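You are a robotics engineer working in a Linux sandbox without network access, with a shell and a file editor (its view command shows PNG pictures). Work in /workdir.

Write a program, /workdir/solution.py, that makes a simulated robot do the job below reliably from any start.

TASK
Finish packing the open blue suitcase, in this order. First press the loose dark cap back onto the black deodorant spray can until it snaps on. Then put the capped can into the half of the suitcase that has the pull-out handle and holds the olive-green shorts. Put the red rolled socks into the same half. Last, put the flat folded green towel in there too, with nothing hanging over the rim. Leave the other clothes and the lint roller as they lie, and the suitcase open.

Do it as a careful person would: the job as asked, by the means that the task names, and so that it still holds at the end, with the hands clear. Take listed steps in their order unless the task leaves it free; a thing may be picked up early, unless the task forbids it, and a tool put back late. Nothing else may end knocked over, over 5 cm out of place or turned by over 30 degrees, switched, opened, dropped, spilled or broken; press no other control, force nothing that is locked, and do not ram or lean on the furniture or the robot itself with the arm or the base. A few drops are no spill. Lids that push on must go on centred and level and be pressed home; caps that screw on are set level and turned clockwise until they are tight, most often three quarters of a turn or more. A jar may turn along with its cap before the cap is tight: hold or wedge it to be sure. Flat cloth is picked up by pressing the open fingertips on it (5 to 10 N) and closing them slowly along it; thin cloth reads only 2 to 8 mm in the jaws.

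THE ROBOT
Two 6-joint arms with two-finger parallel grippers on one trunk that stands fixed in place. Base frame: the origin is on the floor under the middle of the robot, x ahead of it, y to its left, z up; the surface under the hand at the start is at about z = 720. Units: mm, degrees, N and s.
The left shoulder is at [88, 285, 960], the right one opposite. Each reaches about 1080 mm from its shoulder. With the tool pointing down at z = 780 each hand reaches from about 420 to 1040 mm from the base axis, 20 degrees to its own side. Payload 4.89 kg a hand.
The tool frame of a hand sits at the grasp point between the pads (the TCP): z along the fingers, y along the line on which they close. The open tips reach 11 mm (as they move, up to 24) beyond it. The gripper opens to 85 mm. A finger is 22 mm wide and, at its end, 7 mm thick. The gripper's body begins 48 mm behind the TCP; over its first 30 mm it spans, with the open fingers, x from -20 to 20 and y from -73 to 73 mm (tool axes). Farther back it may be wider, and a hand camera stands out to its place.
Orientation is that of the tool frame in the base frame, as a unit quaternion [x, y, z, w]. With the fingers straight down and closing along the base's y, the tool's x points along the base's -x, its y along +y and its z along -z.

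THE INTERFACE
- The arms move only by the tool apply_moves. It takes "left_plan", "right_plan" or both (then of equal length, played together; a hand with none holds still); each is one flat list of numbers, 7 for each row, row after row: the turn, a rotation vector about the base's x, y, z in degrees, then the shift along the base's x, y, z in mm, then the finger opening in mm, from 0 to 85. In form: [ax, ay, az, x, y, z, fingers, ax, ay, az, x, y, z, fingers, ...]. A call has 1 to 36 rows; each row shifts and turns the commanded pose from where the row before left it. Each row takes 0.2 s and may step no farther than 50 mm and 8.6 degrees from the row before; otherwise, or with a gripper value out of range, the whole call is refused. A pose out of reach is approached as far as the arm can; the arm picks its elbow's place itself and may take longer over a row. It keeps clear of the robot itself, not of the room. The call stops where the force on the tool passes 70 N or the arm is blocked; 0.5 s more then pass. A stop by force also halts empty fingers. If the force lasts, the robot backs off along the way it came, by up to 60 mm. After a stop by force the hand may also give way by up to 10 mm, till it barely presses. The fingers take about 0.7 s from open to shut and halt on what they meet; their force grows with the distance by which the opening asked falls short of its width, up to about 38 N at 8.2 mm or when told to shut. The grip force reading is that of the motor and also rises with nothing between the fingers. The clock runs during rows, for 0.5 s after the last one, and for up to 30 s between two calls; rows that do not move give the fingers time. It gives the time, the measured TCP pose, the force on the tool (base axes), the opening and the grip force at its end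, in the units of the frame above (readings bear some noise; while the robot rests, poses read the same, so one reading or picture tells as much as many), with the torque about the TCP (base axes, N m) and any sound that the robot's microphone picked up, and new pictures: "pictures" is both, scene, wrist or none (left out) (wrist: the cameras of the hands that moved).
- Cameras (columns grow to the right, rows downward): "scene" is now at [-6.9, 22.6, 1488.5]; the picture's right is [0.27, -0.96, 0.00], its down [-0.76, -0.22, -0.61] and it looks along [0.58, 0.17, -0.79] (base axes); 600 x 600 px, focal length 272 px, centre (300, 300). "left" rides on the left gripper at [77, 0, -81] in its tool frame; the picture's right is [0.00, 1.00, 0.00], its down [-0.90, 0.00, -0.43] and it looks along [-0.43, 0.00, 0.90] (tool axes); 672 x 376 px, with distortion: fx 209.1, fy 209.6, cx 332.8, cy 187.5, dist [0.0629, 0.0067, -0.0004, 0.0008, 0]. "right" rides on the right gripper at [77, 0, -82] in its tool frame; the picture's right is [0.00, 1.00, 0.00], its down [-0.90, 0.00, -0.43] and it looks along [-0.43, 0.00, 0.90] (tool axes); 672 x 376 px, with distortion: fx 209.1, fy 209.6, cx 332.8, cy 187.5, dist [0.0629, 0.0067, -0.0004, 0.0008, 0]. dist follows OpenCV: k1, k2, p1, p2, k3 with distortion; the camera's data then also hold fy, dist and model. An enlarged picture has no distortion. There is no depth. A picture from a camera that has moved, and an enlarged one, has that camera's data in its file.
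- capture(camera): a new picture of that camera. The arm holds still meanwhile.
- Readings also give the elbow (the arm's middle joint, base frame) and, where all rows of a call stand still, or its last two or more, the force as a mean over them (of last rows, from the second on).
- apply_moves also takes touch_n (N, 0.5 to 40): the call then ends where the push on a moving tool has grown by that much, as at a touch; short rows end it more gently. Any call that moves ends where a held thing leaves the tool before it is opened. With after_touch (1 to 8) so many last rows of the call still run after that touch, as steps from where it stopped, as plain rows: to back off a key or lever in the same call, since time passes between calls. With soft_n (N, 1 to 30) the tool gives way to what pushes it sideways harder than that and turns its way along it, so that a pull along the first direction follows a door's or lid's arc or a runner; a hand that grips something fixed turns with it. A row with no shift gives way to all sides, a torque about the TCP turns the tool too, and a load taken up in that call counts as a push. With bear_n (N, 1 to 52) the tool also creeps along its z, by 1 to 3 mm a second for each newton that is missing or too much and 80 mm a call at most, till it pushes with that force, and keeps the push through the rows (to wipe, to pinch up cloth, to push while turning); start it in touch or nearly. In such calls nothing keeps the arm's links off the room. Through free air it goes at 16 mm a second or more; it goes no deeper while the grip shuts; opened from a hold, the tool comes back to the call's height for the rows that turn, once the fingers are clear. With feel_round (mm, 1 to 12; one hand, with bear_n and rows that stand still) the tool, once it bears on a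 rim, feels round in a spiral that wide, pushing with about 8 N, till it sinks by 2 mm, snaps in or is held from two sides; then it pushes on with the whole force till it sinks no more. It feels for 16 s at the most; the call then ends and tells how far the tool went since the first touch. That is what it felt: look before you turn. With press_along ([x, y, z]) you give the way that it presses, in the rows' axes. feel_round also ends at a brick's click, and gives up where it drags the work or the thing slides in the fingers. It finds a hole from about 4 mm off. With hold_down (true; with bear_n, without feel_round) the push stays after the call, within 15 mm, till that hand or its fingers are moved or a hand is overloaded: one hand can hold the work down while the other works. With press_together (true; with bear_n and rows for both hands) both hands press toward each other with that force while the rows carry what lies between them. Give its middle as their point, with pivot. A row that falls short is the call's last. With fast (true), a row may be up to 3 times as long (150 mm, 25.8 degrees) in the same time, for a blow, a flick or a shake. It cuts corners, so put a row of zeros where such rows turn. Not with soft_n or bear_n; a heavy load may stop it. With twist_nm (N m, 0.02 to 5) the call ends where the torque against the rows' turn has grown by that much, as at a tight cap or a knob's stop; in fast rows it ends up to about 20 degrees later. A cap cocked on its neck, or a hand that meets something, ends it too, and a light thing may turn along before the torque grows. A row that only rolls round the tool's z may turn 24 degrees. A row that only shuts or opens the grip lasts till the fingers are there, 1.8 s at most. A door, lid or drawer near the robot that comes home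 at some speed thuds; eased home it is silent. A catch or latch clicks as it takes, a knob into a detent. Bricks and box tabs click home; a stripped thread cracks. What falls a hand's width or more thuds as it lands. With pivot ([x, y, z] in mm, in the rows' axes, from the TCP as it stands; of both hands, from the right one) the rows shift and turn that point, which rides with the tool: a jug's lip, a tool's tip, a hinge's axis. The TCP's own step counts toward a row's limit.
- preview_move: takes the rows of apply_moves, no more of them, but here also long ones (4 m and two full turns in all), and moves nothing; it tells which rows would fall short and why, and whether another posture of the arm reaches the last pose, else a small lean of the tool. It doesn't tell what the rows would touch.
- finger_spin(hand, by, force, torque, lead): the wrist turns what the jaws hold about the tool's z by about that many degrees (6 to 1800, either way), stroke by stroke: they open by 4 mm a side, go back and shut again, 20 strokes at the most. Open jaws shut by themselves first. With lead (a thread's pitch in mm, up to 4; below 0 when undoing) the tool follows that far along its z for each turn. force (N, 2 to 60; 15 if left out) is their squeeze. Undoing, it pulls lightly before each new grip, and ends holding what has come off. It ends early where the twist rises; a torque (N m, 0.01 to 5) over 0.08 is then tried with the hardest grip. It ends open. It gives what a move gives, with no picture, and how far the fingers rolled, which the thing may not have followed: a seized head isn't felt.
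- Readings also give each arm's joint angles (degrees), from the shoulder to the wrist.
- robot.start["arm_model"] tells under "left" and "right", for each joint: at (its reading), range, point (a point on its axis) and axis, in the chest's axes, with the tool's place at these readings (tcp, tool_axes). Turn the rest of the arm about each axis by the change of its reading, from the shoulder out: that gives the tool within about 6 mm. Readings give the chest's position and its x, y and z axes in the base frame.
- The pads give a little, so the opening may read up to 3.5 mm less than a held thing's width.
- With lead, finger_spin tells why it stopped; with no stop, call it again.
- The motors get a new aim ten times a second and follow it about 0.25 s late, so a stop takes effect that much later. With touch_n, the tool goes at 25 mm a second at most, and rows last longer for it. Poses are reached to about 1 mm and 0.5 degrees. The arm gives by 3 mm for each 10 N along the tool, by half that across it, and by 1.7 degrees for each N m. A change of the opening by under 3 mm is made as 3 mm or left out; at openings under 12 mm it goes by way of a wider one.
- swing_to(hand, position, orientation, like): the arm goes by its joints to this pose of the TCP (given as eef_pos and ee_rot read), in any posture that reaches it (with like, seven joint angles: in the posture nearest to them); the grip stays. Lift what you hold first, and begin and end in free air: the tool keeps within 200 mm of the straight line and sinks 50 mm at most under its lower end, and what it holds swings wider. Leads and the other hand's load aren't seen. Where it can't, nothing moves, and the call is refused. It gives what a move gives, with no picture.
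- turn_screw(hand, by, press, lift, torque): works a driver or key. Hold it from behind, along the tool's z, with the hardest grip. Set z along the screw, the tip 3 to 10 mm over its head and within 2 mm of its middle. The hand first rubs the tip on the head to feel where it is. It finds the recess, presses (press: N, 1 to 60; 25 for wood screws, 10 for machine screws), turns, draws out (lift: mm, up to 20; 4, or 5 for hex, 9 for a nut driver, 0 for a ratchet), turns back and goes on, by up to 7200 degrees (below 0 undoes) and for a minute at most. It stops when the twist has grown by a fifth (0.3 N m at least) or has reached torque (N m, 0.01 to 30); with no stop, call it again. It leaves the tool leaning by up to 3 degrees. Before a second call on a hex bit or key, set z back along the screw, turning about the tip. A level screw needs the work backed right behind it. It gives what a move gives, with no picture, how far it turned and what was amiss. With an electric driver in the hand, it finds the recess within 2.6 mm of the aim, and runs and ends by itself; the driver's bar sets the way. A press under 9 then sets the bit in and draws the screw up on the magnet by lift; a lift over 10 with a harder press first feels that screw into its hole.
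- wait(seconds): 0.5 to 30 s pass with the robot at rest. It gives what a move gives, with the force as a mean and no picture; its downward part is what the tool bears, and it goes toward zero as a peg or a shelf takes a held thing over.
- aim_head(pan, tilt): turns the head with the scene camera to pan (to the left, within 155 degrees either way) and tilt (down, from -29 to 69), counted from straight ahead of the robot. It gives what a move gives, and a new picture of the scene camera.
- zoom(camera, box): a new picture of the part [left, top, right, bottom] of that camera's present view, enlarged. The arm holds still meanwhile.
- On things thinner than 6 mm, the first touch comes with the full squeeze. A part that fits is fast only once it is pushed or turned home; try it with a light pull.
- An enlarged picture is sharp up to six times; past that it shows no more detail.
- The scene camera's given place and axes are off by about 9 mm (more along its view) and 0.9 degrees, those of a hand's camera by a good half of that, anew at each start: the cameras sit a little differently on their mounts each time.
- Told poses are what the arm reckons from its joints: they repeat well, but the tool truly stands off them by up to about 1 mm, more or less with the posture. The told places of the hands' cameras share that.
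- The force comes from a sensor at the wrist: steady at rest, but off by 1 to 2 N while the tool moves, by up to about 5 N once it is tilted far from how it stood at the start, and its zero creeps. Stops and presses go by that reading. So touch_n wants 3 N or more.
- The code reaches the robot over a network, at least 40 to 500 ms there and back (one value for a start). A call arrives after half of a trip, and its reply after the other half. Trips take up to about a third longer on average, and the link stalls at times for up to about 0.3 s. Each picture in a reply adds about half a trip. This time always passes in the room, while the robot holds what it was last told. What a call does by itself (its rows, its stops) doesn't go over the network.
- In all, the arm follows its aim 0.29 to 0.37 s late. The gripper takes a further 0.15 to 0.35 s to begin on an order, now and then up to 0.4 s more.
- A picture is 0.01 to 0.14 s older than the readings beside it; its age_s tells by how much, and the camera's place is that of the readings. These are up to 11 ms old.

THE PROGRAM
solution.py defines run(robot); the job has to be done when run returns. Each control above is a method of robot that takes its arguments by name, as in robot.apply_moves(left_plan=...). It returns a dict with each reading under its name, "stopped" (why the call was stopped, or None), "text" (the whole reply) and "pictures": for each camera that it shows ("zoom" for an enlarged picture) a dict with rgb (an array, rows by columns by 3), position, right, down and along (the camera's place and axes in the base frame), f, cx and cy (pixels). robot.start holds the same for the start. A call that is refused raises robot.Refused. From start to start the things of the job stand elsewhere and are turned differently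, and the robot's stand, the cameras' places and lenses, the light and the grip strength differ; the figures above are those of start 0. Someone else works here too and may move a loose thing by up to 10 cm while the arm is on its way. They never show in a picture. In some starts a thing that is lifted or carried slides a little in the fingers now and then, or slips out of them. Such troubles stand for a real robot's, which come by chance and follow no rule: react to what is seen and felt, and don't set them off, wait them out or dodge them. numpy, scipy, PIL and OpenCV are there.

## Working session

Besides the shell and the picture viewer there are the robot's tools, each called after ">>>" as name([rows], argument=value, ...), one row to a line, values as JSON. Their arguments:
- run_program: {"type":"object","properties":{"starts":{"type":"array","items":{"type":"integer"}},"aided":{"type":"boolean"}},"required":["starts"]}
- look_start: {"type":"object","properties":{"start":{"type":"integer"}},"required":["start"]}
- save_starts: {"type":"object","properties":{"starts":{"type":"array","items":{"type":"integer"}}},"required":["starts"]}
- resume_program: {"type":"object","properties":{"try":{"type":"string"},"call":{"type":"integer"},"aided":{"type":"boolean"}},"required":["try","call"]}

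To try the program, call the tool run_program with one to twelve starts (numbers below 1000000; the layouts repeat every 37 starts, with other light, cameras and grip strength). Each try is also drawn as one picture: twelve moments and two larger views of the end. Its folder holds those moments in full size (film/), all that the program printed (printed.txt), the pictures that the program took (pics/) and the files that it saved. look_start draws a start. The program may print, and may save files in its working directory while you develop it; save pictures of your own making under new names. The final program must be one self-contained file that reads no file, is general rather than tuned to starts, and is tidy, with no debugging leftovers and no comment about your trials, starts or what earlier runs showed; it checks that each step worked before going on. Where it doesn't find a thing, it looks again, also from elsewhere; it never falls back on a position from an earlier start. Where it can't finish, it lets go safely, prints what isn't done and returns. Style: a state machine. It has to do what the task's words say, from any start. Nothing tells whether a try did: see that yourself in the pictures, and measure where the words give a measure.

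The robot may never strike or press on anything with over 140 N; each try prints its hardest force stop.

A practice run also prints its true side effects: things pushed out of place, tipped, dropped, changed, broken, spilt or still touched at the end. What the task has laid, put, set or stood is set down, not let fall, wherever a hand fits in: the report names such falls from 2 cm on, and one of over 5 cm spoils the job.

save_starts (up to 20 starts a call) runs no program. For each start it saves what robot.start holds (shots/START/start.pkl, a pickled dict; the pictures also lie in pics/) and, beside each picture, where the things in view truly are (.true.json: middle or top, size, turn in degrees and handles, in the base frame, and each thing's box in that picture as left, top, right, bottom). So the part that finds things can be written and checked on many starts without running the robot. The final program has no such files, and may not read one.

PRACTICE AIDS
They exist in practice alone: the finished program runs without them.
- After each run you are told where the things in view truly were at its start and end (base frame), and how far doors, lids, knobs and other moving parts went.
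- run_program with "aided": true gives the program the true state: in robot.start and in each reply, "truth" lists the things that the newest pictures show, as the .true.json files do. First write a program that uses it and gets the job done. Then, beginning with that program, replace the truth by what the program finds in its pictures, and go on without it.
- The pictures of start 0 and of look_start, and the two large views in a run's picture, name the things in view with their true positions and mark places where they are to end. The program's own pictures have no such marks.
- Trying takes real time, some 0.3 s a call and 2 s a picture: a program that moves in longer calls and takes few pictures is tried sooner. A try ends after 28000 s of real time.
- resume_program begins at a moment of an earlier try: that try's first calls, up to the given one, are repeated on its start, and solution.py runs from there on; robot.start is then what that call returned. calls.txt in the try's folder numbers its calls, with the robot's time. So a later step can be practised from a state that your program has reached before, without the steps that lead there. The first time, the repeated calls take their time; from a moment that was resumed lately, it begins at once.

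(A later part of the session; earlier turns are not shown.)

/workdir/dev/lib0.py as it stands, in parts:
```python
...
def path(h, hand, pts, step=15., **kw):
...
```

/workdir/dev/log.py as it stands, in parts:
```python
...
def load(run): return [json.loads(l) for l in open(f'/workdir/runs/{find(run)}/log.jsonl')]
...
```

>>> run_program(starts=[1041,2078,2046,2054,2089,2051,2036,2086,2083,2016], aided=true)

```text
start 1041: the program ran to its end; ended at 283 s after 131 calls; force stops 0; side effects: none; picture: runs/034_start1041/film.png
truly, at the start (base frame, mm): deodorant can middle [252.0, 88.0, 797.0], turned -154.0 degrees; suitcase middle [511.0, -184.0, 780.0], turned -90.0 degrees; clean rolled socks middle [700.0, 70.0, 748.0]; folded towel middle [352.0, 600.0, 725.0], its own corners [[457.0, 751.0, 723.0], [449.0, 749.0, 729.0], [450.0, 451.0, 728.0], [453.0, 453.0, 723.0]], 53% lying open; grey lint roller roll middle [532.0, 163.0, 748.0], turned to -0.7 degrees (shut 0.0, open 360.0); lint roller middle [455.0, 158.0, 745.0], turned -86.0 degrees; dirt-bike t-shirt middle [539.0, 277.0, 726.0], its own corners (two of the hem, then the upper outer ends) [[229.0, 222.0, 731.0], [228.0, 219.0, 727.0], [728.0, 245.0, 725.0], [708.0, 372.0, 732.0]], the middle of its top edge [808.0, 323.0, 722.0], 51% lying open; baggage label middle [528.0, 17.0, 816.0], its own corners [[497.0, 16.0, 794.0], [568.0, 19.0, 798.0], [537.0, 17.0, 829.0], [514.0, 17.0, 835.0]], 24% lying open; suitcase pull handle middle [407.0, -198.0, 734.0], slid to 0.0 (shut 0.0, open 400.0); olive shorts middle [331.0, -156.0, 770.0], its own corners (two of the hem, then the upper outer ends) [[258.0, -39.0, 792.0], [258.0, -257.0, 756.0], [416.0, -234.0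, 747.0], [373.0, -24.0, 747.0]], the middle of its top edge [374.0, -155.0, 747.0], 27% lying open; lid middle [350.0, 60.0, 741.0], turned -90.0 degrees; third lock dial middle [357.0, 2.0, 782.0], turned to 252.0 degrees (shut 0.0, open 324.0); second lock dial middle [342.0, 2.0, 782.0], turned to 72.0 degrees (shut 0.0, open 324.0); first lock dial middle [328.0, 2.0, 782.0], turned to 144.0 degrees (shut 0.0, open 324.0)
truly, at the end (base frame, mm): deodorant can middle [669.0, -199.0, 770.0], turned 180.0 degrees; suitcase middle [511.0, -184.0, 780.0], turned -90.0 degrees; clean rolled socks middle [714.0, -66.0, 774.0]; folded towel middle [529.0, -190.0, 759.0], its own corners [[632.0, -123.0, 749.0], [634.0, -33.0, 749.0], [632.0, -304.0, 753.0], [568.0, -339.0, 749.0]], 46% lying open; lock-side suitcase hook middle [355.0, -810.0, 815.0], turned to 90.0 degrees (shut 0.0, open 90.0); suitcase lid middle [512.0, -603.0, 750.0], turned to 180.0 degrees (shut 0.0, open 180.0); wheel-side suitcase hook middle [710.0, -810.0, 815.0], turned to 90.0 degrees (shut 0.0, open 90.0); trousers middle [718.0, 710.0, 769.0], its own corners (two of the hem, then the upper outer ends) [[580.0, 572.0, 786.0], [757.0, 538.0, 801.0], [800.0, 746.0, 740.0], [599.0, 842.0, 735.0]], the middle of its top edge [750.0, 784.0, 769.0], 21% lying open; long end of the drawcord middle [601.0, 831.0, 738.0]
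truly, parts that move: grey lint roller roll turns from 0 (shut) to 360 (open) degrees: -0.7 at the start, -0.7 to -0.7 on the way, -0.7 at the end; suitcase pull handle slides from 0 (shut) to 400 (open) mm: 0 at the start, 0 to 0 on the way, 0 at the end; third lock dial turns from 0 (shut) to 324 (open) degrees: 252 at the start, 252 to 252 on the way, 252 at the end; second lock dial turns from 0 (shut) to 324 (open) degrees: 72 at the start, 72 to 72 on the way, 72 at the end; first lock dial turns from 0 (shut) to 324 (open) degrees: 144 at the start, 144 to 144 on the way, 144 at the end; suitcase lid turns from 0 (shut) to 180 (open) degrees: 180 at the start, 180 to 180 on the way, 180 at the end; pull handle release button slides from 0 (shut) to 4 (open) mm: -0 at the start, -0 to -0 on the way, -0 at the end; lid inner wheel turns from 0 (shut) to 360 (open) degrees: 0 at the start, 0 to 0 on the way, 0 at the end
call 60 t 116.9 PACK_CAN: the can slipped out of the fingers
call 72 t 142.9 PACK_CAN: the can slipped out of the fingers
end inspect t 282.6 calls 132 cpu 17

start 2078: the program ran to its end; ended at 235 s after 105 calls; force stops 0; side effects: none; picture: runs/034_start2078/film.png
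truly, at the start (base frame, mm): deodorant can middle [343.0, 183.0, 797.0], turned -74.0 degrees; suitcase middle [612.0, -84.0, 780.0], turned -90.0 degrees; clean rolled socks middle [800.0, 170.0, 748.0]; folded towel middle [452.0, 700.0, 725.0], its own corners [[557.0, 852.0, 723.0], [549.0, 849.0, 729.0], [550.0, 551.0, 728.0], [553.0, 553.0, 723.0]], 53% lying open; lint roller middle [555.0, 258.0, 745.0], turned -86.0 degrees; olive shorts middle [431.0, -56.0, 770.0], its own corners (two of the hem, then the upper outer ends) [[358.0, 61.0, 792.0], [358.0, -157.0, 756.0], [516.0, -134.0, 747.0], [473.0, 76.0, 747.0]], the middle of its top edge [474.0, -55.0, 747.0], 27% lying open; dirt-bike t-shirt middle [639.0, 377.0, 726.0], its own corners (two of the hem, then the upper outer ends) [[329.0, 322.0, 731.0], [328.0, 319.0, 727.0], [828.0, 345.0, 725.0], [808.0, 472.0, 732.0]], the middle of its top edge [908.0, 424.0, 722.0], 51% lying open; baggage label middle [628.0, 118.0, 816.0], its own corners [[597.0, 117.0, 794.0], [668.0, 119.0, 798.0], [637.0, 118.0, 829.0], [614.0, 117.0, 835.0]], 24% lying open; suitcase pull handle middle [507.0, -98.0, 734.0], slid to 0.0 (shut 0.0, open 400.0); grey lint roller roll middle [632.0, 263.0, 748.0], turned to -0.7 degrees (shut 0.0, open 360.0); third lock dial middle [457.0, 102.0, 782.0], turned to 252.0 degrees (shut 0.0, open 324.0); second lock dial middle [442.0, 102.0, 782.0], turned to 72.0 degrees (shut 0.0, open 324.0); lid middle [450.0, 160.0, 741.0], turned -90.0 degrees; first lock dial middle [428.0, 102.0, 782.0], turned to 144.0 degrees (shut 0.0, open 324.0)
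truly, at the end (base frame, mm): deodorant can middle [788.0, -113.0, 770.0], turned 179.0 degrees; suitcase middle [612.0, -84.0, 780.0], turned -90.0 degrees; clean rolled socks middle [794.0, 29.0, 774.0]; folded towel middle [629.0, -85.0, 760.0], its own corners [[718.0, -33.0, 749.0], [736.0, 47.0, 749.0], [726.0, -119.0, 749.0], [579.0, -171.0, 749.0]], 38% lying open; lock-side suitcase hook middle [455.0, -710.0, 815.0], turned to 90.0 degrees (shut 0.0, open 90.0); suitcase lid middle [612.0, -503.0, 750.0], turned to 180.0 degrees (shut 0.0, open 180.0)
truly, parts that move: suitcase pull handle slides from 0 (shut) to 400 (open) mm: 0 at the start, 0 to 0 on the way, 0 at the end; grey lint roller roll turns from 0 (shut) to 360 (open) degrees: -0.7 at the start, -0.7 to -0.7 on the way, -0.7 at the end; third lock dial turns from 0 (shut) to 324 (open) degrees: 252 at the start, 252 to 252 on the way, 252 at the end; second lock dial turns from 0 (shut) to 324 (open) degrees: 72 at the start, 72 to 72 on the way, 72 at the end; first lock dial turns from 0 (shut) to 324 (open) degrees: 144 at the start, 144 to 144 on the way, 144 at the end; suitcase lid turns from 0 (shut) to 180 (open) degrees: 180 at the start, 180 to 180 on the way, 180 at the end; pull handle release button slides from 0 (shut) to 4 (open) mm: -0 at the start, -0 to -0 on the way, -0 at the end; lid inner castor turns from 0 (shut) to 360 (open) degrees: 2.1 at the start, 2.1 to 2.1 on the way, 2.1 at the end
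end inspect t 235.0 calls 106 cpu 13

start 2046: the program ran to its end; ended at 240 s after 104 calls; force stops 0; side effects: none; picture: runs/034_start2046/film.png
truly, at the start (base frame, mm): deodorant can middle [285.0, 89.0, 797.0], turned 4.0 degrees; suitcase middle [561.0, -184.0, 780.0], turned -90.0 degrees; clean rolled socks middle [750.0, 70.0, 748.0]; folded towel middle [402.0, 600.0, 725.0], its own corners [[507.0, 751.0, 723.0], [499.0, 749.0, 729.0], [500.0, 451.0, 728.0], [503.0, 453.0, 723.0]], 53% lying open; dirt-bike t-shirt middle [589.0, 277.0, 726.0], its own corners (two of the hem, then the upper outer ends) [[279.0, 222.0, 731.0], [278.0, 219.0, 727.0], [778.0, 245.0, 725.0], [758.0, 372.0, 732.0]], the middle of its top edge [858.0, 323.0, 722.0], 51% lying open; baggage label middle [578.0, 17.0, 816.0], its own corners [[547.0, 16.0, 794.0], [618.0, 19.0, 798.0], [587.0, 17.0, 829.0], [564.0, 17.0, 835.0]], 24% lying open; suitcase pull handle middle [457.0, -198.0, 734.0], slid to 0.0 (shut 0.0, open 400.0); grey lint roller roll middle [582.0, 163.0, 748.0], turned to -0.7 degrees (shut 0.0, open 360.0); olive shorts middle [381.0, -156.0, 770.0], its own corners (two of the hem, then the upper outer ends) [[308.0, -39.0, 792.0], [308.0, -257.0, 756.0], [466.0, -234.0, 747.0], [423.0, -24.0, 747.0]], the middle of its top edge [424.0, -155.0, 747.0], 27% lying open; lint roller middle [505.0, 158.0, 745.0], turned -86.0 degrees; back left castor middle [852.0, -39.0, 754.0], turned to 2.2 degrees (shut 0.0, open 360.0)
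truly, at the end (base frame, mm): deodorant can middle [741.0, -210.0, 770.0], turned 180.0 degrees; suitcase middle [561.0, -184.0, 780.0], turned -90.0 degrees; clean rolled socks middle [745.0, -66.0, 774.0]; folded towel middle [609.0, -186.0, 759.0], its own corners [[692.0, -45.0, 749.0], [664.0, -65.0, 754.0], [675.0, -308.0, 754.0], [683.0, -283.0, 749.0]], 40% lying open; lock-side suitcase hook middle [405.0, -810.0, 815.0], turned to 90.0 degrees (shut 0.0, open 90.0); suitcase lid middle [562.0, -603.0, 750.0], turned to 180.0 degrees (shut 0.0, open 180.0)
truly, parts that move: suitcase pull handle slides from 0 (shut) to 400 (open) mm: 0 at the start, 0 to 0 on the way, 0 at the end; grey lint roller roll turns from 0 (shut) to 360 (open) degrees: -0.7 at the start, -0.7 to -0.7 on the way, -0.7 at the end; back left castor turns from 0 (shut) to 360 (open) degrees: 2.2 at the start, 2.2 to 2.3 on the way, 2.3 at the end; suitcase lid turns from 0 (shut) to 180 (open) degrees: 180 at the start, 180 to 180 on the way, 180 at the end; pull handle release button slides from 0 (shut) to 4 (open) mm: -0 at the start, -0 to -0 on the way, -0 at the end; first lock dial turns from 0 (shut) to 324 (open) degrees: 144 at the start, 144 to 144 on the way, 144 at the end; second lock dial turns from 0 (shut) to 324 (open) degrees: 72 at the start, 72 to 72 on the way, 72 at the end; third lock dial turns from 0 (shut) to 324 (open) degrees: 252 at the start, 252 to 252 on the way, 252 at the end
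end inspect t 239.5 calls 105 cpu 12

start 2054: the program ran to its end; ended at 257 s after 103 calls; force stops 0; side effects: none; picture: runs/034_start2054/film.png
truly, at the start (base frame, mm): deodorant can middle [286.0, 184.0, 797.0], turned -72.0 degrees; suitcase middle [561.0, -84.0, 780.0], turned -90.0 degrees; clean rolled socks middle [750.0, 170.0, 748.0]; folded towel middle [402.0, 700.0, 725.0], its own corners [[507.0, 851.0, 723.0], [499.0, 849.0, 729.0], [500.0, 551.0, 728.0], [503.0, 553.0, 723.0]], 53% lying open; baggage label middle [578.0, 117.0, 816.0], its own corners [[547.0, 116.0, 794.0], [618.0, 119.0, 798.0], [587.0, 117.0, 829.0], [564.0, 117.0, 835.0]], 24% lying open; olive shorts middle [381.0, -56.0, 770.0], its own corners (two of the hem, then the upper outer ends) [[308.0, 61.0, 792.0], [308.0, -157.0, 756.0], [466.0, -134.0, 747.0], [423.0, 76.0, 747.0]], the middle of its top edge [424.0, -55.0, 747.0], 27% lying open; third lock dial middle [407.0, 102.0, 782.0], turned to 252.0 degrees (shut 0.0, open 324.0); second lock dial middle [393.0, 102.0, 782.0], turned to 72.0 degrees (shut 0.0, open 324.0); first lock dial middle [378.0, 102.0, 782.0], turned to 144.0 degrees (shut 0.0, open 324.0); suitcase pull handle middle [457.0, -98.0, 734.0], slid to 0.0 (shut 0.0, open 400.0); lid middle [400.0, 160.0, 741.0], turned -90.0 degrees; pull handle release button middle [275.0, -98.0, 734.0], slid to -0.0 (shut 0.0, open 4.0); dirt-bike t-shirt middle [589.0, 377.0, 726.0], its own corners (two of the hem, then the upper outer ends) [[279.0, 322.0, 731.0], [278.0, 319.0, 727.0], [778.0, 345.0, 725.0], [758.0, 472.0, 732.0]], the middle of its top edge [858.0, 423.0, 722.0], 51% lying open
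truly, at the end (base frame, mm): deodorant can middle [735.0, -112.0, 770.0], turned 180.0 degrees; suitcase middle [561.0, -84.0, 780.0], turned -90.0 degrees; clean rolled socks middle [741.0, 32.0, 774.0]; folded towel middle [598.0, -93.0, 760.0], its own corners [[686.0, 30.0, 749.0], [685.0, 58.0, 749.0], [665.0, -124.0, 750.0], [648.0, -139.0, 749.0]], 39% lying open; lock-side suitcase hook middle [405.0, -710.0, 815.0], turned to 90.0 degrees (shut 0.0, open 90.0); suitcase lid middle [562.0, -503.0, 750.0], turned to 180.0 degrees (shut 0.0, open 180.0); wheel-side suitcase hook middle [760.0, -710.0, 815.0], turned to 90.0 degrees (shut 0.0, open 90.0)
truly, parts that move: third lock dial turns from 0 (shut) to 324 (open) degrees: 252 at the start, 252 to 252 on the way, 252 at the end; second lock dial turns from 0 (shut) to 324 (open) degrees: 72 at the start, 72 to 72 on the way, 72 at the end; first lock dial turns from 0 (shut) to 324 (open) degrees: 144 at the start, 144 to 144 on the way, 144 at the end; suitcase pull handle slides from 0 (shut) to 400 (open) mm: 0 at the start, 0 to 0 on the way, 0 at the end; pull handle release button slides from 0 (shut) to 4 (open) mm: -0 at the start, -0 to -0 on the way, -0 at the end; suitcase lid turns from 0 (shut) to 180 (open) degrees: 180 at the start, 180 to 180 on the way, 180 at the end; grey lint roller roll turns from 0 (shut) to 360 (open) degrees: -0.7 at the start, -0.7 to -0.7 on the way, -0.7 at the end; back left castor turns from 0 (shut) to 360 (open) degrees: 2.2 at the start, 2.2 to 2.3 on the way, 2.3 at the end
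end inspect t 256.6 calls 104 cpu 13

start 2089: the program ran to its end; ended at 241 s after 105 calls; force stops 0; side effects: none; picture: runs/034_start2089/film.png
truly, at the start (base frame, mm): deodorant can middle [336.0, 170.0, 797.0], turned -168.0 degrees; suitcase middle [611.0, -84.0, 780.0], turned -90.0 degrees; clean rolled socks middle [800.0, 170.0, 748.0]; folded towel middle [452.0, 700.0, 725.0], its own corners [[557.0, 851.0, 723.0], [549.0, 849.0, 729.0], [550.0, 551.0, 728.0], [553.0, 553.0, 723.0]], 53% lying open; olive shorts middle [431.0, -56.0, 770.0], its own corners (two of the hem, then the upper outer ends) [[358.0, 61.0, 792.0], [358.0, -157.0, 756.0], [516.0, -134.0, 747.0], [473.0, 76.0, 747.0]], the middle of its top edge [474.0, -55.0, 747.0], 27% lying open; baggage label middle [628.0, 117.0, 816.0], its own corners [[597.0, 116.0, 794.0], [668.0, 119.0, 798.0], [637.0, 117.0, 829.0], [614.0, 117.0, 835.0]], 24% lying open; suitcase pull handle middle [507.0, -98.0, 734.0], slid to 0.0 (shut 0.0, open 400.0); third lock dial middle [457.0, 102.0, 782.0], turned to 252.0 degrees (shut 0.0, open 324.0); second lock dial middle [443.0, 102.0, 782.0], turned to 72.0 degrees (shut 0.0, open 324.0); first lock dial middle [428.0, 102.0, 782.0], turned to 144.0 degrees (shut 0.0, open 324.0); dirt-bike t-shirt middle [639.0, 377.0, 726.0], its own corners (two of the hem, then the upper outer ends) [[329.0, 322.0, 731.0], [328.0, 319.0, 727.0], [828.0, 345.0, 725.0], [808.0, 471.0, 732.0]], the middle of its top edge [908.0, 423.0, 722.0], 51% lying open; pull handle release button middle [325.0, -98.0, 734.0], slid to -0.0 (shut 0.0, open 4.0); grey lint roller roll middle [632.0, 263.0, 748.0], turned to -0.7 degrees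 (shut 0.0, open 360.0); lid middle [450.0, 160.0, 741.0], turned -90.0 degrees; lint roller middle [556.0, 258.0, 745.0], turned -86.0 degrees
truly, at the end (base frame, mm): deodorant can middle [788.0, -112.0, 770.0], turned 0.0 degrees; suitcase middle [611.0, -84.0, 780.0], turned -90.0 degrees; clean rolled socks middle [795.0, 30.0, 774.0]; folded towel middle [655.0, -82.0, 757.0], its own corners [[722.0, 62.0, 749.0], [715.0, 69.0, 752.0], [753.0, -223.0, 749.0], [748.0, -132.0, 749.0]], 42% lying open; lock-side suitcase hook middle [455.0, -710.0, 815.0], turned to 90.0 degrees (shut 0.0, open 90.0); suitcase lid middle [612.0, -503.0, 750.0], turned to 180.0 degrees (shut 0.0, open 180.0)
truly, parts that move: suitcase pull handle slides from 0 (shut) to 400 (open) mm: 0 at the start, 0 to 0 on the way, 0 at the end; third lock dial turns from 0 (shut) to 324 (open) degrees: 252 at the start, 252 to 252 on the way, 252 at the end; second lock dial turns from 0 (shut) to 324 (open) degrees: 72 at the start, 72 to 72 on the way, 72 at the end; first lock dial turns from 0 (shut) to 324 (open) degrees: 144 at the start, 144 to 144 on the way, 144 at the end; pull handle release button slides from 0 (shut) to 4 (open) mm: -0 at the start, -0 to -0 on the way, -0 at the end; grey lint roller roll turns from 0 (shut) to 360 (open) degrees: -0.7 at the start, -0.7 to -0.7 on the way, -0.7 at the end; suitcase lid turns from 0 (shut) to 180 (open) degrees: 180 at the start, 180 to 180 on the way, 180 at the end; back left castor turns from 0 (shut) to 360 (open) degrees: 2.2 at the start, 2.2 to 2.4 on the way, 2.4 at the end
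end inspect t 240.9 calls 106 cpu 12

start 2051: the program ran to its end; ended at 253 s after 104 calls; force stops 0; side effects: none; picture: runs/034_start2051/film.png
truly, at the start (base frame, mm): deodorant can middle [327.0, 141.0, 797.0], turned 82.0 degrees; suitcase middle [561.0, -134.0, 780.0], turned -90.0 degrees; clean rolled socks middle [750.0, 120.0, 748.0]; folded towel middle [402.0, 650.0, 725.0], its own corners [[507.0, 801.0, 723.0], [499.0, 799.0, 729.0], [500.0, 501.0, 728.0], [503.0, 503.0, 723.0]], 53% lying open; baggage label middle [578.0, 67.0, 816.0], its own corners [[547.0, 66.0, 794.0], [618.0, 69.0, 798.0], [587.0, 67.0, 829.0], [564.0, 67.0, 835.0]], 24% lying open; suitcase pull handle middle [457.0, -148.0, 734.0], slid to 0.0 (shut 0.0, open 400.0); dirt-bike t-shirt middle [589.0, 327.0, 726.0], its own corners (two of the hem, then the upper outer ends) [[279.0, 272.0, 731.0], [278.0, 269.0, 727.0], [778.0, 295.0, 725.0], [758.0, 422.0, 732.0]], the middle of its top edge [858.0, 373.0, 722.0], 51% lying open; olive shorts middle [381.0, -106.0, 770.0], its own corners (two of the hem, then the upper outer ends) [[308.0, 11.0, 792.0], [308.0, -207.0, 756.0], [466.0, -184.0, 747.0], [423.0, 26.0, 747.0]], the middle of its top edge [424.0, -105.0, 747.0], 27% lying open; grey lint roller roll middle [582.0, 213.0, 748.0], turned to -0.7 degrees (shut 0.0, open 360.0); lint roller middle [505.0, 208.0, 745.0], turned -86.0 degrees; flower-print t-shirt middle [766.0, 660.0, 739.0], its own corners (two of the hem, then the upper outer ends) [[791.0, 697.0, 727.0], [638.0, 736.0, 761.0], [675.0, 617.0, 742.0], [923.0, 687.0, 732.0]], the middle of its top edge [910.0, 597.0, 722.0], 22% lying open; back left castor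 middle [852.0, 11.0, 754.0], turned to 2.2 degrees (shut 0.0, open 360.0)
truly, at the end (base frame, mm): deodorant can middle [737.0, -162.0, 770.0], turned 0.0 degrees; suitcase middle [561.0, -134.0, 780.0], turned -90.0 degrees; clean rolled socks middle [743.0, -21.0, 774.0]; folded towel middle [577.0, -135.0, 760.0], its own corners [[682.0, -64.0, 749.0], [691.0, 6.0, 749.0], [672.0, -179.0, 749.0], [597.0, -256.0, 749.0]], 43% lying open; lock-side suitcase hook middle [405.0, -760.0, 815.0], turned to 90.0 degrees (shut 0.0, open 90.0); suitcase lid middle [562.0, -553.0, 750.0], turned to 180.0 degrees (shut 0.0, open 180.0)
truly, parts that move: suitcase pull handle slides from 0 (shut) to 400 (open) mm: 0 at the start, 0 to 0 on the way, 0 at the end; grey lint roller roll turns from 0 (shut) to 360 (open) degrees: -0.7 at the start, -0.7 to -0.7 on the way, -0.7 at the end; back left castor turns from 0 (shut) to 360 (open) degrees: 2.2 at the start, 2.2 to 2.3 on the way, 2.3 at the end; suitcase lid turns from 0 (shut) to 180 (open) degrees: 180 at the start, 180 to 180 on the way, 180 at the end; pull handle release button slides from 0 (shut) to 4 (open) mm: -0 at the start, -0 to -0 on the way, -0 at the end; first lock dial turns from 0 (shut) to 324 (open) degrees: 144 at the start, 144 to 144 on the way, 144 at the end; second lock dial turns from 0 (shut) to 324 (open) degrees: 72 at the start, 72 to 72 on the way, 72 at the end; third lock dial turns from 0 (shut) to 324 (open) degrees: 252 at the start, 252 to 252 on the way, 252 at the end
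end inspect t 253.0 calls 105 cpu 12

start 2036: the program ran to its end; ended at 349 s after 132 calls; force stops 0; side effects: none; picture: runs/034_start2036/film.png
truly, at the start (base frame, mm): deodorant can middle [332.0, 85.0, 797.0], turned -23.0 degrees; suitcase middle [562.0, -184.0, 780.0], turned -90.0 degrees; clean rolled socks middle [750.0, 70.0, 748.0]; folded towel middle [402.0, 600.0, 725.0], its own corners [[507.0, 752.0, 723.0], [499.0, 749.0, 729.0], [500.0, 451.0, 728.0], [503.0, 453.0, 723.0]], 53% lying open; dirt-bike t-shirt middle [589.0, 277.0, 726.0], its own corners (two of the hem, then the upper outer ends) [[279.0, 222.0, 731.0], [278.0, 219.0, 727.0], [778.0, 245.0, 725.0], [758.0, 372.0, 732.0]], the middle of its top edge [858.0, 324.0, 722.0], 51% lying open; grey lint roller roll middle [582.0, 163.0, 748.0], turned to -0.7 degrees (shut 0.0, open 360.0); lint roller middle [505.0, 158.0, 745.0], turned -86.0 degrees; baggage label middle [578.0, 18.0, 816.0], its own corners [[547.0, 17.0, 794.0], [618.0, 19.0, 798.0], [587.0, 18.0, 829.0], [564.0, 17.0, 835.0]], 24% lying open; olive shorts middle [381.0, -156.0, 770.0], its own corners (two of the hem, then the upper outer ends) [[308.0, -39.0, 792.0], [308.0, -257.0, 756.0], [466.0, -234.0, 747.0], [423.0, -24.0, 747.0]], the middle of its top edge [424.0, -155.0, 747.0], 27% lying open; suitcase pull handle middle [457.0, -198.0, 734.0], slid to 0.0 (shut 0.0, open 400.0)
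truly, at the end (base frame, mm): deodorant can middle [737.0, -194.0, 770.0], turned -1.0 degrees; suitcase middle [562.0, -184.0, 780.0], turned -90.0 degrees; clean rolled socks middle [740.0, -65.0, 774.0]; folded towel middle [595.0, -177.0, 756.0], its own corners [[681.0, -101.0, 749.0], [688.0, -29.0, 749.0], [711.0, -271.0, 780.0], [616.0, -260.0, 749.0]], 45% lying open; lock-side suitcase hook middle [405.0, -810.0, 815.0], turned to 90.0 degrees (shut 0.0, open 90.0); suitcase lid middle [562.0, -603.0, 750.0], turned to 180.0 degrees (shut 0.0, open 180.0)
truly, parts that move: grey lint roller roll turns from 0 (shut) to 360 (open) degrees: -0.7 at the start, -0.7 to -0.7 on the way, -0.7 at the end; suitcase pull handle slides from 0 (shut) to 400 (open) mm: 0 at the start, 0 to 0 on the way, 0 at the end; suitcase lid turns from 0 (shut) to 180 (open) degrees: 180 at the start, 180 to 180 on the way, 180 at the end; pull handle release button slides from 0 (shut) to 4 (open) mm: -0 at the start, -0 to -0 on the way, -0 at the end; first lock dial turns from 0 (shut) to 324 (open) degrees: 144 at the start, 144 to 144 on the way, 144 at the end; second lock dial turns from 0 (shut) to 324 (open) degrees: 72 at the start, 72 to 72 on the way, 72 at the end; third lock dial turns from 0 (shut) to 324 (open) degrees: 252 at the start, 252 to 252 on the way, 252 at the end; back left castor turns from 0 (shut) to 360 (open) degrees: 2.2 at the start, 2.2 to 2.9 on the way, 2.9 at the end
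call 58 t 126.0 PACK_CAN: the can slipped out of the fingers
end inspect t 348.6 calls 133 cpu 35

start 2086: the program ran to its end; ended at 320 s after 137 calls; force stops 0; side effects: none; picture: runs/034_start2086/film.png
truly, at the start (base frame, mm): deodorant can middle [324.0, 77.0, 797.0], turned -4.0 degrees; suitcase middle [561.0, -184.0, 780.0], turned -90.0 degrees; clean rolled socks middle [750.0, 70.0, 748.0]; folded towel middle [402.0, 600.0, 725.0], its own corners [[507.0, 751.0, 723.0], [499.0, 749.0, 729.0], [500.0, 451.0, 728.0], [503.0, 453.0, 723.0]], 53% lying open; baggage label middle [578.0, 17.0, 816.0], its own corners [[547.0, 16.0, 794.0], [618.0, 19.0, 798.0], [587.0, 17.0, 829.0], [564.0, 17.0, 835.0]], 24% lying open; olive shorts middle [381.0, -156.0, 770.0], its own corners (two of the hem, then the upper outer ends) [[308.0, -39.0, 792.0], [308.0, -257.0, 756.0], [466.0, -234.0, 747.0], [423.0, -24.0, 747.0]], the middle of its top edge [424.0, -155.0, 747.0], 27% lying open; suitcase pull handle middle [457.0, -198.0, 734.0], slid to 0.0 (shut 0.0, open 400.0); lint roller middle [505.0, 158.0, 745.0], turned -86.0 degrees; grey lint roller roll middle [582.0, 163.0, 748.0], turned to -0.7 degrees (shut 0.0, open 360.0); dirt-bike t-shirt middle [589.0, 277.0, 726.0], its own corners (two of the hem, then the upper outer ends) [[279.0, 222.0, 731.0], [278.0, 219.0, 727.0], [778.0, 245.0, 725.0], [758.0, 372.0, 732.0]], the middle of its top edge [858.0, 323.0, 722.0], 51% lying open; first lock dial middle [378.0, 2.0, 782.0], turned to 144.0 degrees (shut 0.0, open 324.0); lid middle [400.0, 60.0, 741.0], turned -90.0 degrees; pull handle release button middle [275.0, -198.0, 734.0], slid to -0.0 (shut 0.0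, open 4.0)
truly, at the end (base frame, mm): deodorant can middle [738.0, -186.0, 770.0], turned 0.0 degrees; suitcase middle [561.0, -181.0, 780.0], turned -90.0 degrees; clean rolled socks middle [742.0, -55.0, 774.0]; folded towel middle [581.0, -167.0, 758.0], its own corners [[683.0, -87.0, 749.0], [677.0, -17.0, 749.0], [694.0, -306.0, 749.0], [593.0, -262.0, 751.0]], 48% lying open; lock-side suitcase hook middle [405.0, -807.0, 815.0], turned to 90.0 degrees (shut 0.0, open 90.0); suitcase lid middle [561.0, -600.0, 750.0], turned to 180.0 degrees (shut 0.0, open 180.0)
truly, parts that move: suitcase pull handle slides from 0 (shut) to 400 (open) mm: 0 at the start, 0 to 0 on the way, 0 at the end; grey lint roller roll turns from 0 (shut) to 360 (open) degrees: -0.7 at the start, -0.7 to -0.7 on the way, -0.7 at the end; first lock dial turns from 0 (shut) to 324 (open) degrees: 144 at the start, 144 to 144 on the way, 144 at the end; pull handle release button slides from 0 (shut) to 4 (open) mm: -0 at the start, -0 to -0 on the way, -0 at the end; suitcase lid turns from 0 (shut) to 180 (open) degrees: 180 at the start, 180 to 180 on the way, 180 at the end; second lock dial turns from 0 (shut) to 324 (open) degrees: 72 at the start, 72 to 72 on the way, 72 at the end; third lock dial turns from 0 (shut) to 324 (open) degrees: 252 at the start, 252 to 252 on the way, 252 at the end; lid inner wheel turns from 0 (shut) to 360 (open) degrees: 0 at the start, 0 to 0 on the way, 0 at the end
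call 66 t 126.1 PACK_CAN: the can slipped out of the fingers
end inspect t 319.4 calls 138 cpu 28

start 2083: the program ran to its end; ended at 234 s after 102 calls; force stops 0; side effects: none; picture: runs/034_start2083/film.png
truly, at the start (base frame, mm): deodorant can middle [285.0, 89.0, 797.0], turned 4.0 degrees; suitcase middle [562.0, -184.0, 780.0], turned -90.0 degrees; clean rolled socks middle [750.0, 70.0, 748.0]; folded towel middle [402.0, 600.0, 725.0], its own corners [[507.0, 752.0, 723.0], [499.0, 749.0, 729.0], [500.0, 451.0, 728.0], [503.0, 453.0, 723.0]], 53% lying open; grey lint roller roll middle [582.0, 163.0, 748.0], turned to -0.7 degrees (shut 0.0, open 360.0); lint roller middle [505.0, 158.0, 745.0], turned -86.0 degrees; baggage label middle [578.0, 18.0, 816.0], its own corners [[547.0, 17.0, 794.0], [618.0, 19.0, 798.0], [587.0, 18.0, 829.0], [564.0, 17.0, 835.0]], 24% lying open; dirt-bike t-shirt middle [589.0, 277.0, 726.0], its own corners (two of the hem, then the upper outer ends) [[279.0, 222.0, 731.0], [278.0, 219.0, 727.0], [778.0, 245.0, 725.0], [758.0, 372.0, 732.0]], the middle of its top edge [858.0, 324.0, 722.0], 51% lying open; olive shorts middle [381.0, -156.0, 770.0], its own corners (two of the hem, then the upper outer ends) [[308.0, -39.0, 792.0], [308.0, -257.0, 756.0], [466.0, -234.0, 747.0], [423.0, -24.0, 747.0]], the middle of its top edge [424.0, -155.0, 747.0], 27% lying open; suitcase pull handle middle [457.0, -198.0, 734.0], slid to 0.0 (shut 0.0, open 400.0); third lock dial middle [407.0, 2.0, 782.0], turned to 252.0 degrees (shut 0.0, open 324.0); second lock dial middle [392.0, 2.0, 782.0], turned to 72.0 degrees (shut 0.0, open 324.0); first lock dial middle [378.0, 2.0, 782.0],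 turned to 144.0 degrees (shut 0.0, open 324.0); lid middle [400.0, 60.0, 741.0], turned -90.0 degrees
truly, at the end (base frame, mm): deodorant can middle [738.0, -225.0, 770.0], turned 179.0 degrees; suitcase middle [562.0, -184.0, 780.0], turned -90.0 degrees; clean rolled socks middle [742.0, -83.0, 774.0]; folded towel middle [592.0, -188.0, 757.0], its own corners [[679.0, -93.0, 749.0], [689.0, -51.0, 749.0], [683.0, -341.0, 761.0], [700.0, -296.0, 749.0]], 47% lying open; lock-side suitcase hook middle [405.0, -810.0, 815.0], turned to 90.0 degrees (shut 0.0, open 90.0); suitcase lid middle [562.0, -603.0, 750.0], turned to 180.0 degrees (shut 0.0, open 180.0)
truly, parts that move: grey lint roller roll turns from 0 (shut) to 360 (open) degrees: -0.7 at the start, -0.7 to -0.7 on the way, -0.7 at the end; suitcase pull handle slides from 0 (shut) to 400 (open) mm: 0 at the start, 0 to 0 on the way, 0 at the end; third lock dial turns from 0 (shut) to 324 (open) degrees: 252 at the start, 252 to 252 on the way, 252 at the end; second lock dial turns from 0 (shut) to 324 (open) degrees: 72 at the start, 72 to 72 on the way, 72 at the end; first lock dial turns from 0 (shut) to 324 (open) degrees: 144 at the start, 144 to 144 on the way, 144 at the end; suitcase lid turns from 0 (shut) to 180 (open) degrees: 180 at the start, 180 to 180 on the way, 180 at the end; pull handle release button slides from 0 (shut) to 4 (open) mm: -0 at the start, -0 to -0 on the way, -0 at the end; back left wheel turns from 0 (shut) to 360 (open) degrees: -0 at the start, -0 to -0 on the way, -0 at the end
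end inspect t 234.1 calls 103 cpu 13

start 2016: the program ran to its end; ended at 231 s after 105 calls; force stops 0; side effects: none; picture: runs/034_start2016/film.png
truly, at the start (base frame, mm): deodorant can middle [240.0, 181.0, 797.0], turned 174.0 degrees; suitcase middle [511.0, -84.0, 780.0], turned -90.0 degrees; clean rolled socks middle [700.0, 170.0, 748.0]; folded towel middle [352.0, 700.0, 725.0], its own corners [[457.0, 851.0, 723.0], [449.0, 849.0, 729.0], [450.0, 551.0, 728.0], [453.0, 553.0, 723.0]], 53% lying open; baggage label middle [528.0, 117.0, 816.0], its own corners [[497.0, 116.0, 794.0], [568.0, 119.0, 798.0], [537.0, 117.0, 829.0], [514.0, 117.0, 835.0]], 24% lying open; dirt-bike t-shirt middle [539.0, 377.0, 726.0], its own corners (two of the hem, then the upper outer ends) [[229.0, 322.0, 731.0], [228.0, 319.0, 727.0], [728.0, 345.0, 725.0], [708.0, 472.0, 732.0]], the middle of its top edge [808.0, 423.0, 722.0], 51% lying open; suitcase pull handle middle [407.0, -98.0, 734.0], slid to 0.0 (shut 0.0, open 400.0); olive shorts middle [331.0, -56.0, 770.0], its own corners (two of the hem, then the upper outer ends) [[258.0, 61.0, 792.0], [258.0, -157.0, 756.0], [416.0, -134.0, 747.0], [373.0, 76.0, 747.0]], the middle of its top edge [374.0, -55.0, 747.0], 27% lying open; grey lint roller roll middle [532.0, 263.0, 748.0], turned to -0.7 degrees (shut 0.0, open 360.0); lint roller middle [456.0, 258.0, 745.0], turned -86.0 degrees; back left castor middle [802.0, 61.0, 754.0], turned to 2.2 degrees (shut 0.0, open 360.0); back left wheel middle [822.0, 51.0, 754.0], turned to -0.0 degrees (shut 0.0, open 360.0); flower-print t-shirt middle [716.0, 710.0, 739.0], its own corners (two of the hem, then the upper outer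 ends) [[741.0, 747.0, 727.0], [588.0, 786.0, 761.0], [625.0, 667.0, 742.0], [873.0, 737.0, 732.0]], the middle of its top edge [860.0, 647.0, 722.0], 22% lying open; lid middle [350.0, 160.0, 741.0], turned -90.0 degrees
truly, at the end (base frame, mm): deodorant can middle [687.0, -111.0, 770.0], turned 0.0 degrees; suitcase middle [511.0, -84.0, 780.0], turned -90.0 degrees; clean rolled socks middle [693.0, 32.0, 774.0]; folded towel middle [548.0, -80.0, 761.0], its own corners [[646.0, 0.0, 749.0], [636.0, 26.0, 749.0], [598.0, -216.0, 765.0], [630.0, -184.0, 749.0]], 36% lying open; lock-side suitcase hook middle [355.0, -710.0, 815.0], turned to 90.0 degrees (shut 0.0, open 90.0); suitcase lid middle [512.0, -503.0, 750.0], turned to 180.0 degrees (shut 0.0, open 180.0); wheel-side suitcase hook middle [710.0, -710.0, 815.0], turned to 90.0 degrees (shut 0.0, open 90.0)
truly, parts that move: suitcase pull handle slides from 0 (shut) to 400 (open) mm: 0 at the start, 0 to 0 on the way, 0 at the end; grey lint roller roll turns from 0 (shut) to 360 (open) degrees: -0.7 at the start, -0.7 to -0.7 on the way, -0.7 at the end; back left castor turns from 0 (shut) to 360 (open) degrees: 2.2 at the start, 2.2 to 2.4 on the way, 2.4 at the end; back left wheel turns from 0 (shut) to 360 (open) degrees: -0 at the start, -0 to -0 on the way, -0 at the end; suitcase lid turns from 0 (shut) to 180 (open) degrees: 180 at the start, 180 to 180 on the way, 180 at the end; pull handle release button slides from 0 (shut) to 4 (open) mm: -0 at the start, -0 to -0 on the way, -0 at the end; first lock dial turns from 0 (shut) to 324 (open) degrees: 144 at the start, 144 to 144 on the way, 144 at the end; second lock dial turns from 0 (shut) to 324 (open) degrees: 72 at the start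, 72 to 72 on the way, 72 at the end
end inspect t 230.5 calls 106 cpu 12
```

```bash
cd /workdir; rm -rf tmp/src_034; cp -r src tmp/src_034; python3 dev/log.py 034_start2036 57 86 can | grep -v "zoom" | cut -c1-200
```

```text
57 121.9 pack_can  [435.9,79.9,1019.0] Fz -2.4 w 47.6  can[439,83,1013]t1
58 126.0 pack_can  [631.9,-105.8,999.9] Fz -1.0 w 32.8 stopped in row 17 (left h heard: thud, thud can[594,-260,770]t90
     > ! Slipped the can slipped out of the fingers
59 127.7 pack_can  [631.8,-105.9,1000.0] Fz -1.2 w 47.6  can[600,-353,770]t90
60 128.9 pack_can  [631.8,-105.9,1000.0] Fz -0.8 w 47.6  can[600,-353,770]t90
61 131.5 size_up  [673.1,-130.7,967.6] Fz -0.1 w 85.3  can[600,-353,770]t90
     > best 0.30 0.25 ; best 0.30 0.25 ; spot can left None
63 138.7 size_up  [429.5,640.6,1100.3] Fz -0.8 w 85.3  can[600,-353,770]t90
     > best 0.34 0.27 ; best 0.34 0.31 ; spot can scene None
65 149.4 size_up aim_head pan=-41.560756301495964 tilt=45.38508677541617 [430.0,640.4,1100.3] Fz -0.9 w 85.3  can[600,-353,770]t90
     > best 0.54 0.44 ; best 0.70 0.70 ; spot can scene capped [598.4, -372.6, 770.0] 180 err [-1.6, -19.6, 0.0]
67 162.1 size_up R  [631.6,-341.2,968.7] Fz -0.2 w 85.3  can[600,-353,770]t90
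     > best 0.29 0.27 ; best 0.71 0.71 ; spot can right capped [598.4, -351.7, 770.0] -176 err [-1.6, 1.3, 0.0] ; plan left o62.0 sl90.0 room -8 z [0.04, -0.5, -0.87] goal [735.0, -203.0, 770.0] ; pla
69 166.6 pack_can R  [631.6,-341.2,968.8] Fz -0.1 w 0.0  can[600,-353,770]t90
70 171.8 pack_can R  [599.7,-359.5,852.6] Fz 0.1 w 0.0  can[600,-353,770]t90
71 175.0 pack_can R touch=3.5 [598.8,-358.9,817.5] Fz 0.3 w 0.0 stopped in row 12 (right  can[600,-353,770]t90
72 178.2 pack_can R bear_=5.0 [596.2,-316.2,817.2] Fz 4.9 w 0.0  can[598,-331,770]t90
73 180.4 pack_can R  [595.9,-315.6,854.3] Fz 0.1 w 0.0  can[598,-331,770]t90
74 184.7 pack_can R  [429.3,-640.5,1101.2] Fz -0.5 w 0.0  can[598,-331,770]t90
75 190.1 pack_can  [561.6,-290.5,968.2] Fz -0.8 w 85.3  can[598,-331,770]t90
     > best 0.30 0.23 ; best 0.78 0.78 ; spot can left capped [589.7, -330.2, 770.0] -178 err [-8.3, 0.8, 0.0] ; plan left o62.0 sl90.0 room 8 z [0.01, -0.5, -0.87] goal [735.0, -203.0, 770.0]
77 196.2 pack_can  [588.7,-279.3,936.7] Fz 0.3 w 62.4  can[598,-331,770]t90
     > best 0.78 ; check can 2.1 capped [589.0, -332.2, 770.0] -178 err [-9.0, -1.2, 0.0]
79 201.0 pack_can touch=4.0 [589.2,-279.6,859.3] Fz 0.2 w 62.4  can[598,-331,770]t90
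     > best 0.74 ; check can 0.7 capped [589.0, -331.5, 770.0] -178 err [-9.0, -0.5, 0.0]
81 206.5 pack_can touch=4.0 [588.8,-326.4,780.2] Fz 2.1 w 62.4  can[598,-331,770]t90
82 208.1 pack_can  [588.7,-326.2,779.7] Fz 1.0 w 47.6  can[598,-331,770]t90
83 210.5 pack_can touch=8.0 [588.9,-326.6,814.0] Fz -2.2 w 47.6  can[598,-332,804]t90
84 212.4 pack_can  [588.9,-327.0,959.5] Fz -2.0 w 47.3  can[598,-333,948]t88
85 216.2 pack_can  [633.5,-288.7,954.8] Fz -2.1 w 47.3  can[637,-280,942]t88
86 218.8 pack_can  [732.9,-202.7,879.6] Fz -0.8 w 47.3  can[736,-194,867]t88
```

```bash
cd /workdir; python3 dev/log.py 034_start2086 65 96 can | grep -v "zoom" | cut -c1-200; python3 - <<'EOF'
import sys; sys.path.insert(0,'/workdir/dev')
from log import load
last=None
for d in load('034_start2086'):
    for t in d.get('truth') or []:
        if t['name']=='suitcase' and t['centre']!=last: last=t['centre']; print(d['n'],last)
EOF
```

```text
65 121.3 pack_can  [324.0,72.8,1018.9] Fz -1.4 w 47.3  can[326,75,1013]t1
66 126.1 pack_can  [581.1,-93.4,995.2] Fz 0.9 w 32.6 stopped in row 21 (left h heard: thud, thud can[541,-326,770]t90
     > ! Slipped the can slipped out of the fingers
67 127.5 pack_can  [580.9,-93.4,995.2] Fz 0.8 w 47.9  can[532,-347,770]t90
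68 128.4 pack_can  [580.9,-93.4,995.2] Fz 0.8 w 47.9  can[532,-347,770]t90
69 130.7 size_up  [622.0,-115.9,967.2] Fz 0.1 w 84.7  can[532,-347,770]t90
     > best 0.23 0.23 ; best 0.23 0.23 ; spot can left None
71 137.3 size_up  [428.3,640.1,1100.0] Fz 0.1 w 84.7  can[532,-347,770]t90
     > best 0.29 0.29 ; best 0.51 0.51 ; spot can scene capped [528.5, -326.1, 770.0] 176 err [-3.5, 20.9, 0.0]
73 151.8 size_up  [484.8,-339.7,968.6] Fz 0.2 w 84.7  can[532,-347,770]t90
     > best 0.31 0.30 ; best 0.86 0.86 ; spot can left capped [525.7, -347.3, 770.0] 174 err [-6.3, -0.3, 0.0] ; plan left o62.0 sl90.0 room -10 z [-0.05, -0.5, -0.87] goal [737.0, -194.0, 770.0] ; pl
75 155.9 pack_can  [484.9,-339.4,968.6] Fz -0.1 w 0.0  can[532,-347,770]t90
76 159.4 pack_can  [524.8,-354.7,852.7] Fz -0.6 w 0.0  can[532,-347,770]t90
77 162.3 pack_can touch=3.5 [525.2,-354.8,818.1] Fz 1.0 w 0.0 stopped in row 12 (left h can[532,-347,770]t90
78 165.3 pack_can bear_=5.0 [529.8,-313.0,818.0] Fz 3.6 w 0.0  can[534,-326,770]t90
79 166.4 pack_can  [529.6,-312.9,855.7] Fz -0.3 w 0.0  can[534,-322,770]t90
80 170.6 pack_can  [480.5,-336.9,968.2] Fz 0.1 w 85.3  can[534,-322,770]t90
     > best 0.33 0.33 ; best 0.78 0.78 ; spot can left capped [524.6, -321.5, 770.0] 174 err [-9.4, 0.5, 0.0] ; plan left o62.0 sl90.0 room 8 z [-0.06, -0.5, -0.87] goal [737.0, -194.0, 770.0]
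82 179.7 pack_can  [530.3,-271.7,937.0] Fz 0.4 w 62.6  can[534,-322,770]t90
     > best 0.73 ; check can 3.1 capped [527.3, -323.2, 770.0] 173 err [-6.7, -1.2, 0.0]
84 183.9 pack_can touch=4.0 [530.4,-271.4,857.4] Fz 0.8 w 62.6  can[534,-322,770]t90
     > best 0.80 ; check can 0.3 capped [527.6, -323.2, 770.0] 174 err [-6.4, -1.2, 0.0]
86 189.2 pack_can touch=4.0 [528.2,-318.7,780.5] Fz 1.3 w 62.6 stopped in row 19 (left h can[534,-322,770]t90
87 190.5 pack_can  [528.1,-318.7,780.5] Fz 0.8 w 47.6  can[534,-325,770]t90
88 192.7 pack_can touch=8.0 [528.5,-319.1,815.5] Fz -1.4 w 44.5  can[533,-334,791]t90
89 194.4 pack_can  [528.6,-318.7,959.3] Fz -1.4 w 44.5  can[533,-333,934]t90
90 198.5 pack_can  [592.2,-280.0,954.5] Fz -1.4 w 44.5  can[600,-274,927]t90
91 201.2 pack_can  [734.0,-194.5,879.4] Fz -2.0 w 44.5  can[741,-188,852]t90
92 205.6 pack_can touch=4.5 [734.4,-194.6,797.4] Fz 0.0 w 44.5 stopped in row 19 (left h can[742,-188,770]t90
93 206.9 pack_can touch=10.0 [734.1,-194.6,797.4] Fz 1.4 w 44.5 stopped in row 3 (left ha can[742,-188,770]t90
94 208.3 pack_can  [734.1,-194.6,797.4] Fz 0.4 w 61.5  can[738,-188,770]t90
95 210.4 pack_can  [709.1,-194.0,955.0] Fz -0.6 w 61.5  can[738,-188,770]t90
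96 212.3 pack_can  [712.8,-155.2,967.3] Fz 0.3 w 85.3  can[738,-188,770]t90
0 [561.0, -184.0, 780.0]
133 [561.0, -181.0, 780.0]
```

```bash
cd /workdir && ls && cat build.sh && wc -l src/*.py && diff -r src tmp/src_034 && echo same
```

```text
__pycache__
build.sh
dev
pics
runs
shots
solution.py
src
start0
tmp
tools_a.py
tools_b.py
#!/bin/bash
cd /workdir
cat src/[a-h]_*.py > solution.py
[ "$1" = dev ] && cat ${2:-} dev/logwrap.py >> solution.py </dev/null
python3 -m py_compile solution.py && wc -l solution.py
   87 src/a_head.py
  207 src/b_arm.py
  122 src/c_room.py
  274 src/d_picture.py
  299 src/e_eyes.py
   95 src/f_plan.py
  379 src/g_job.py
 1463 total
same
```

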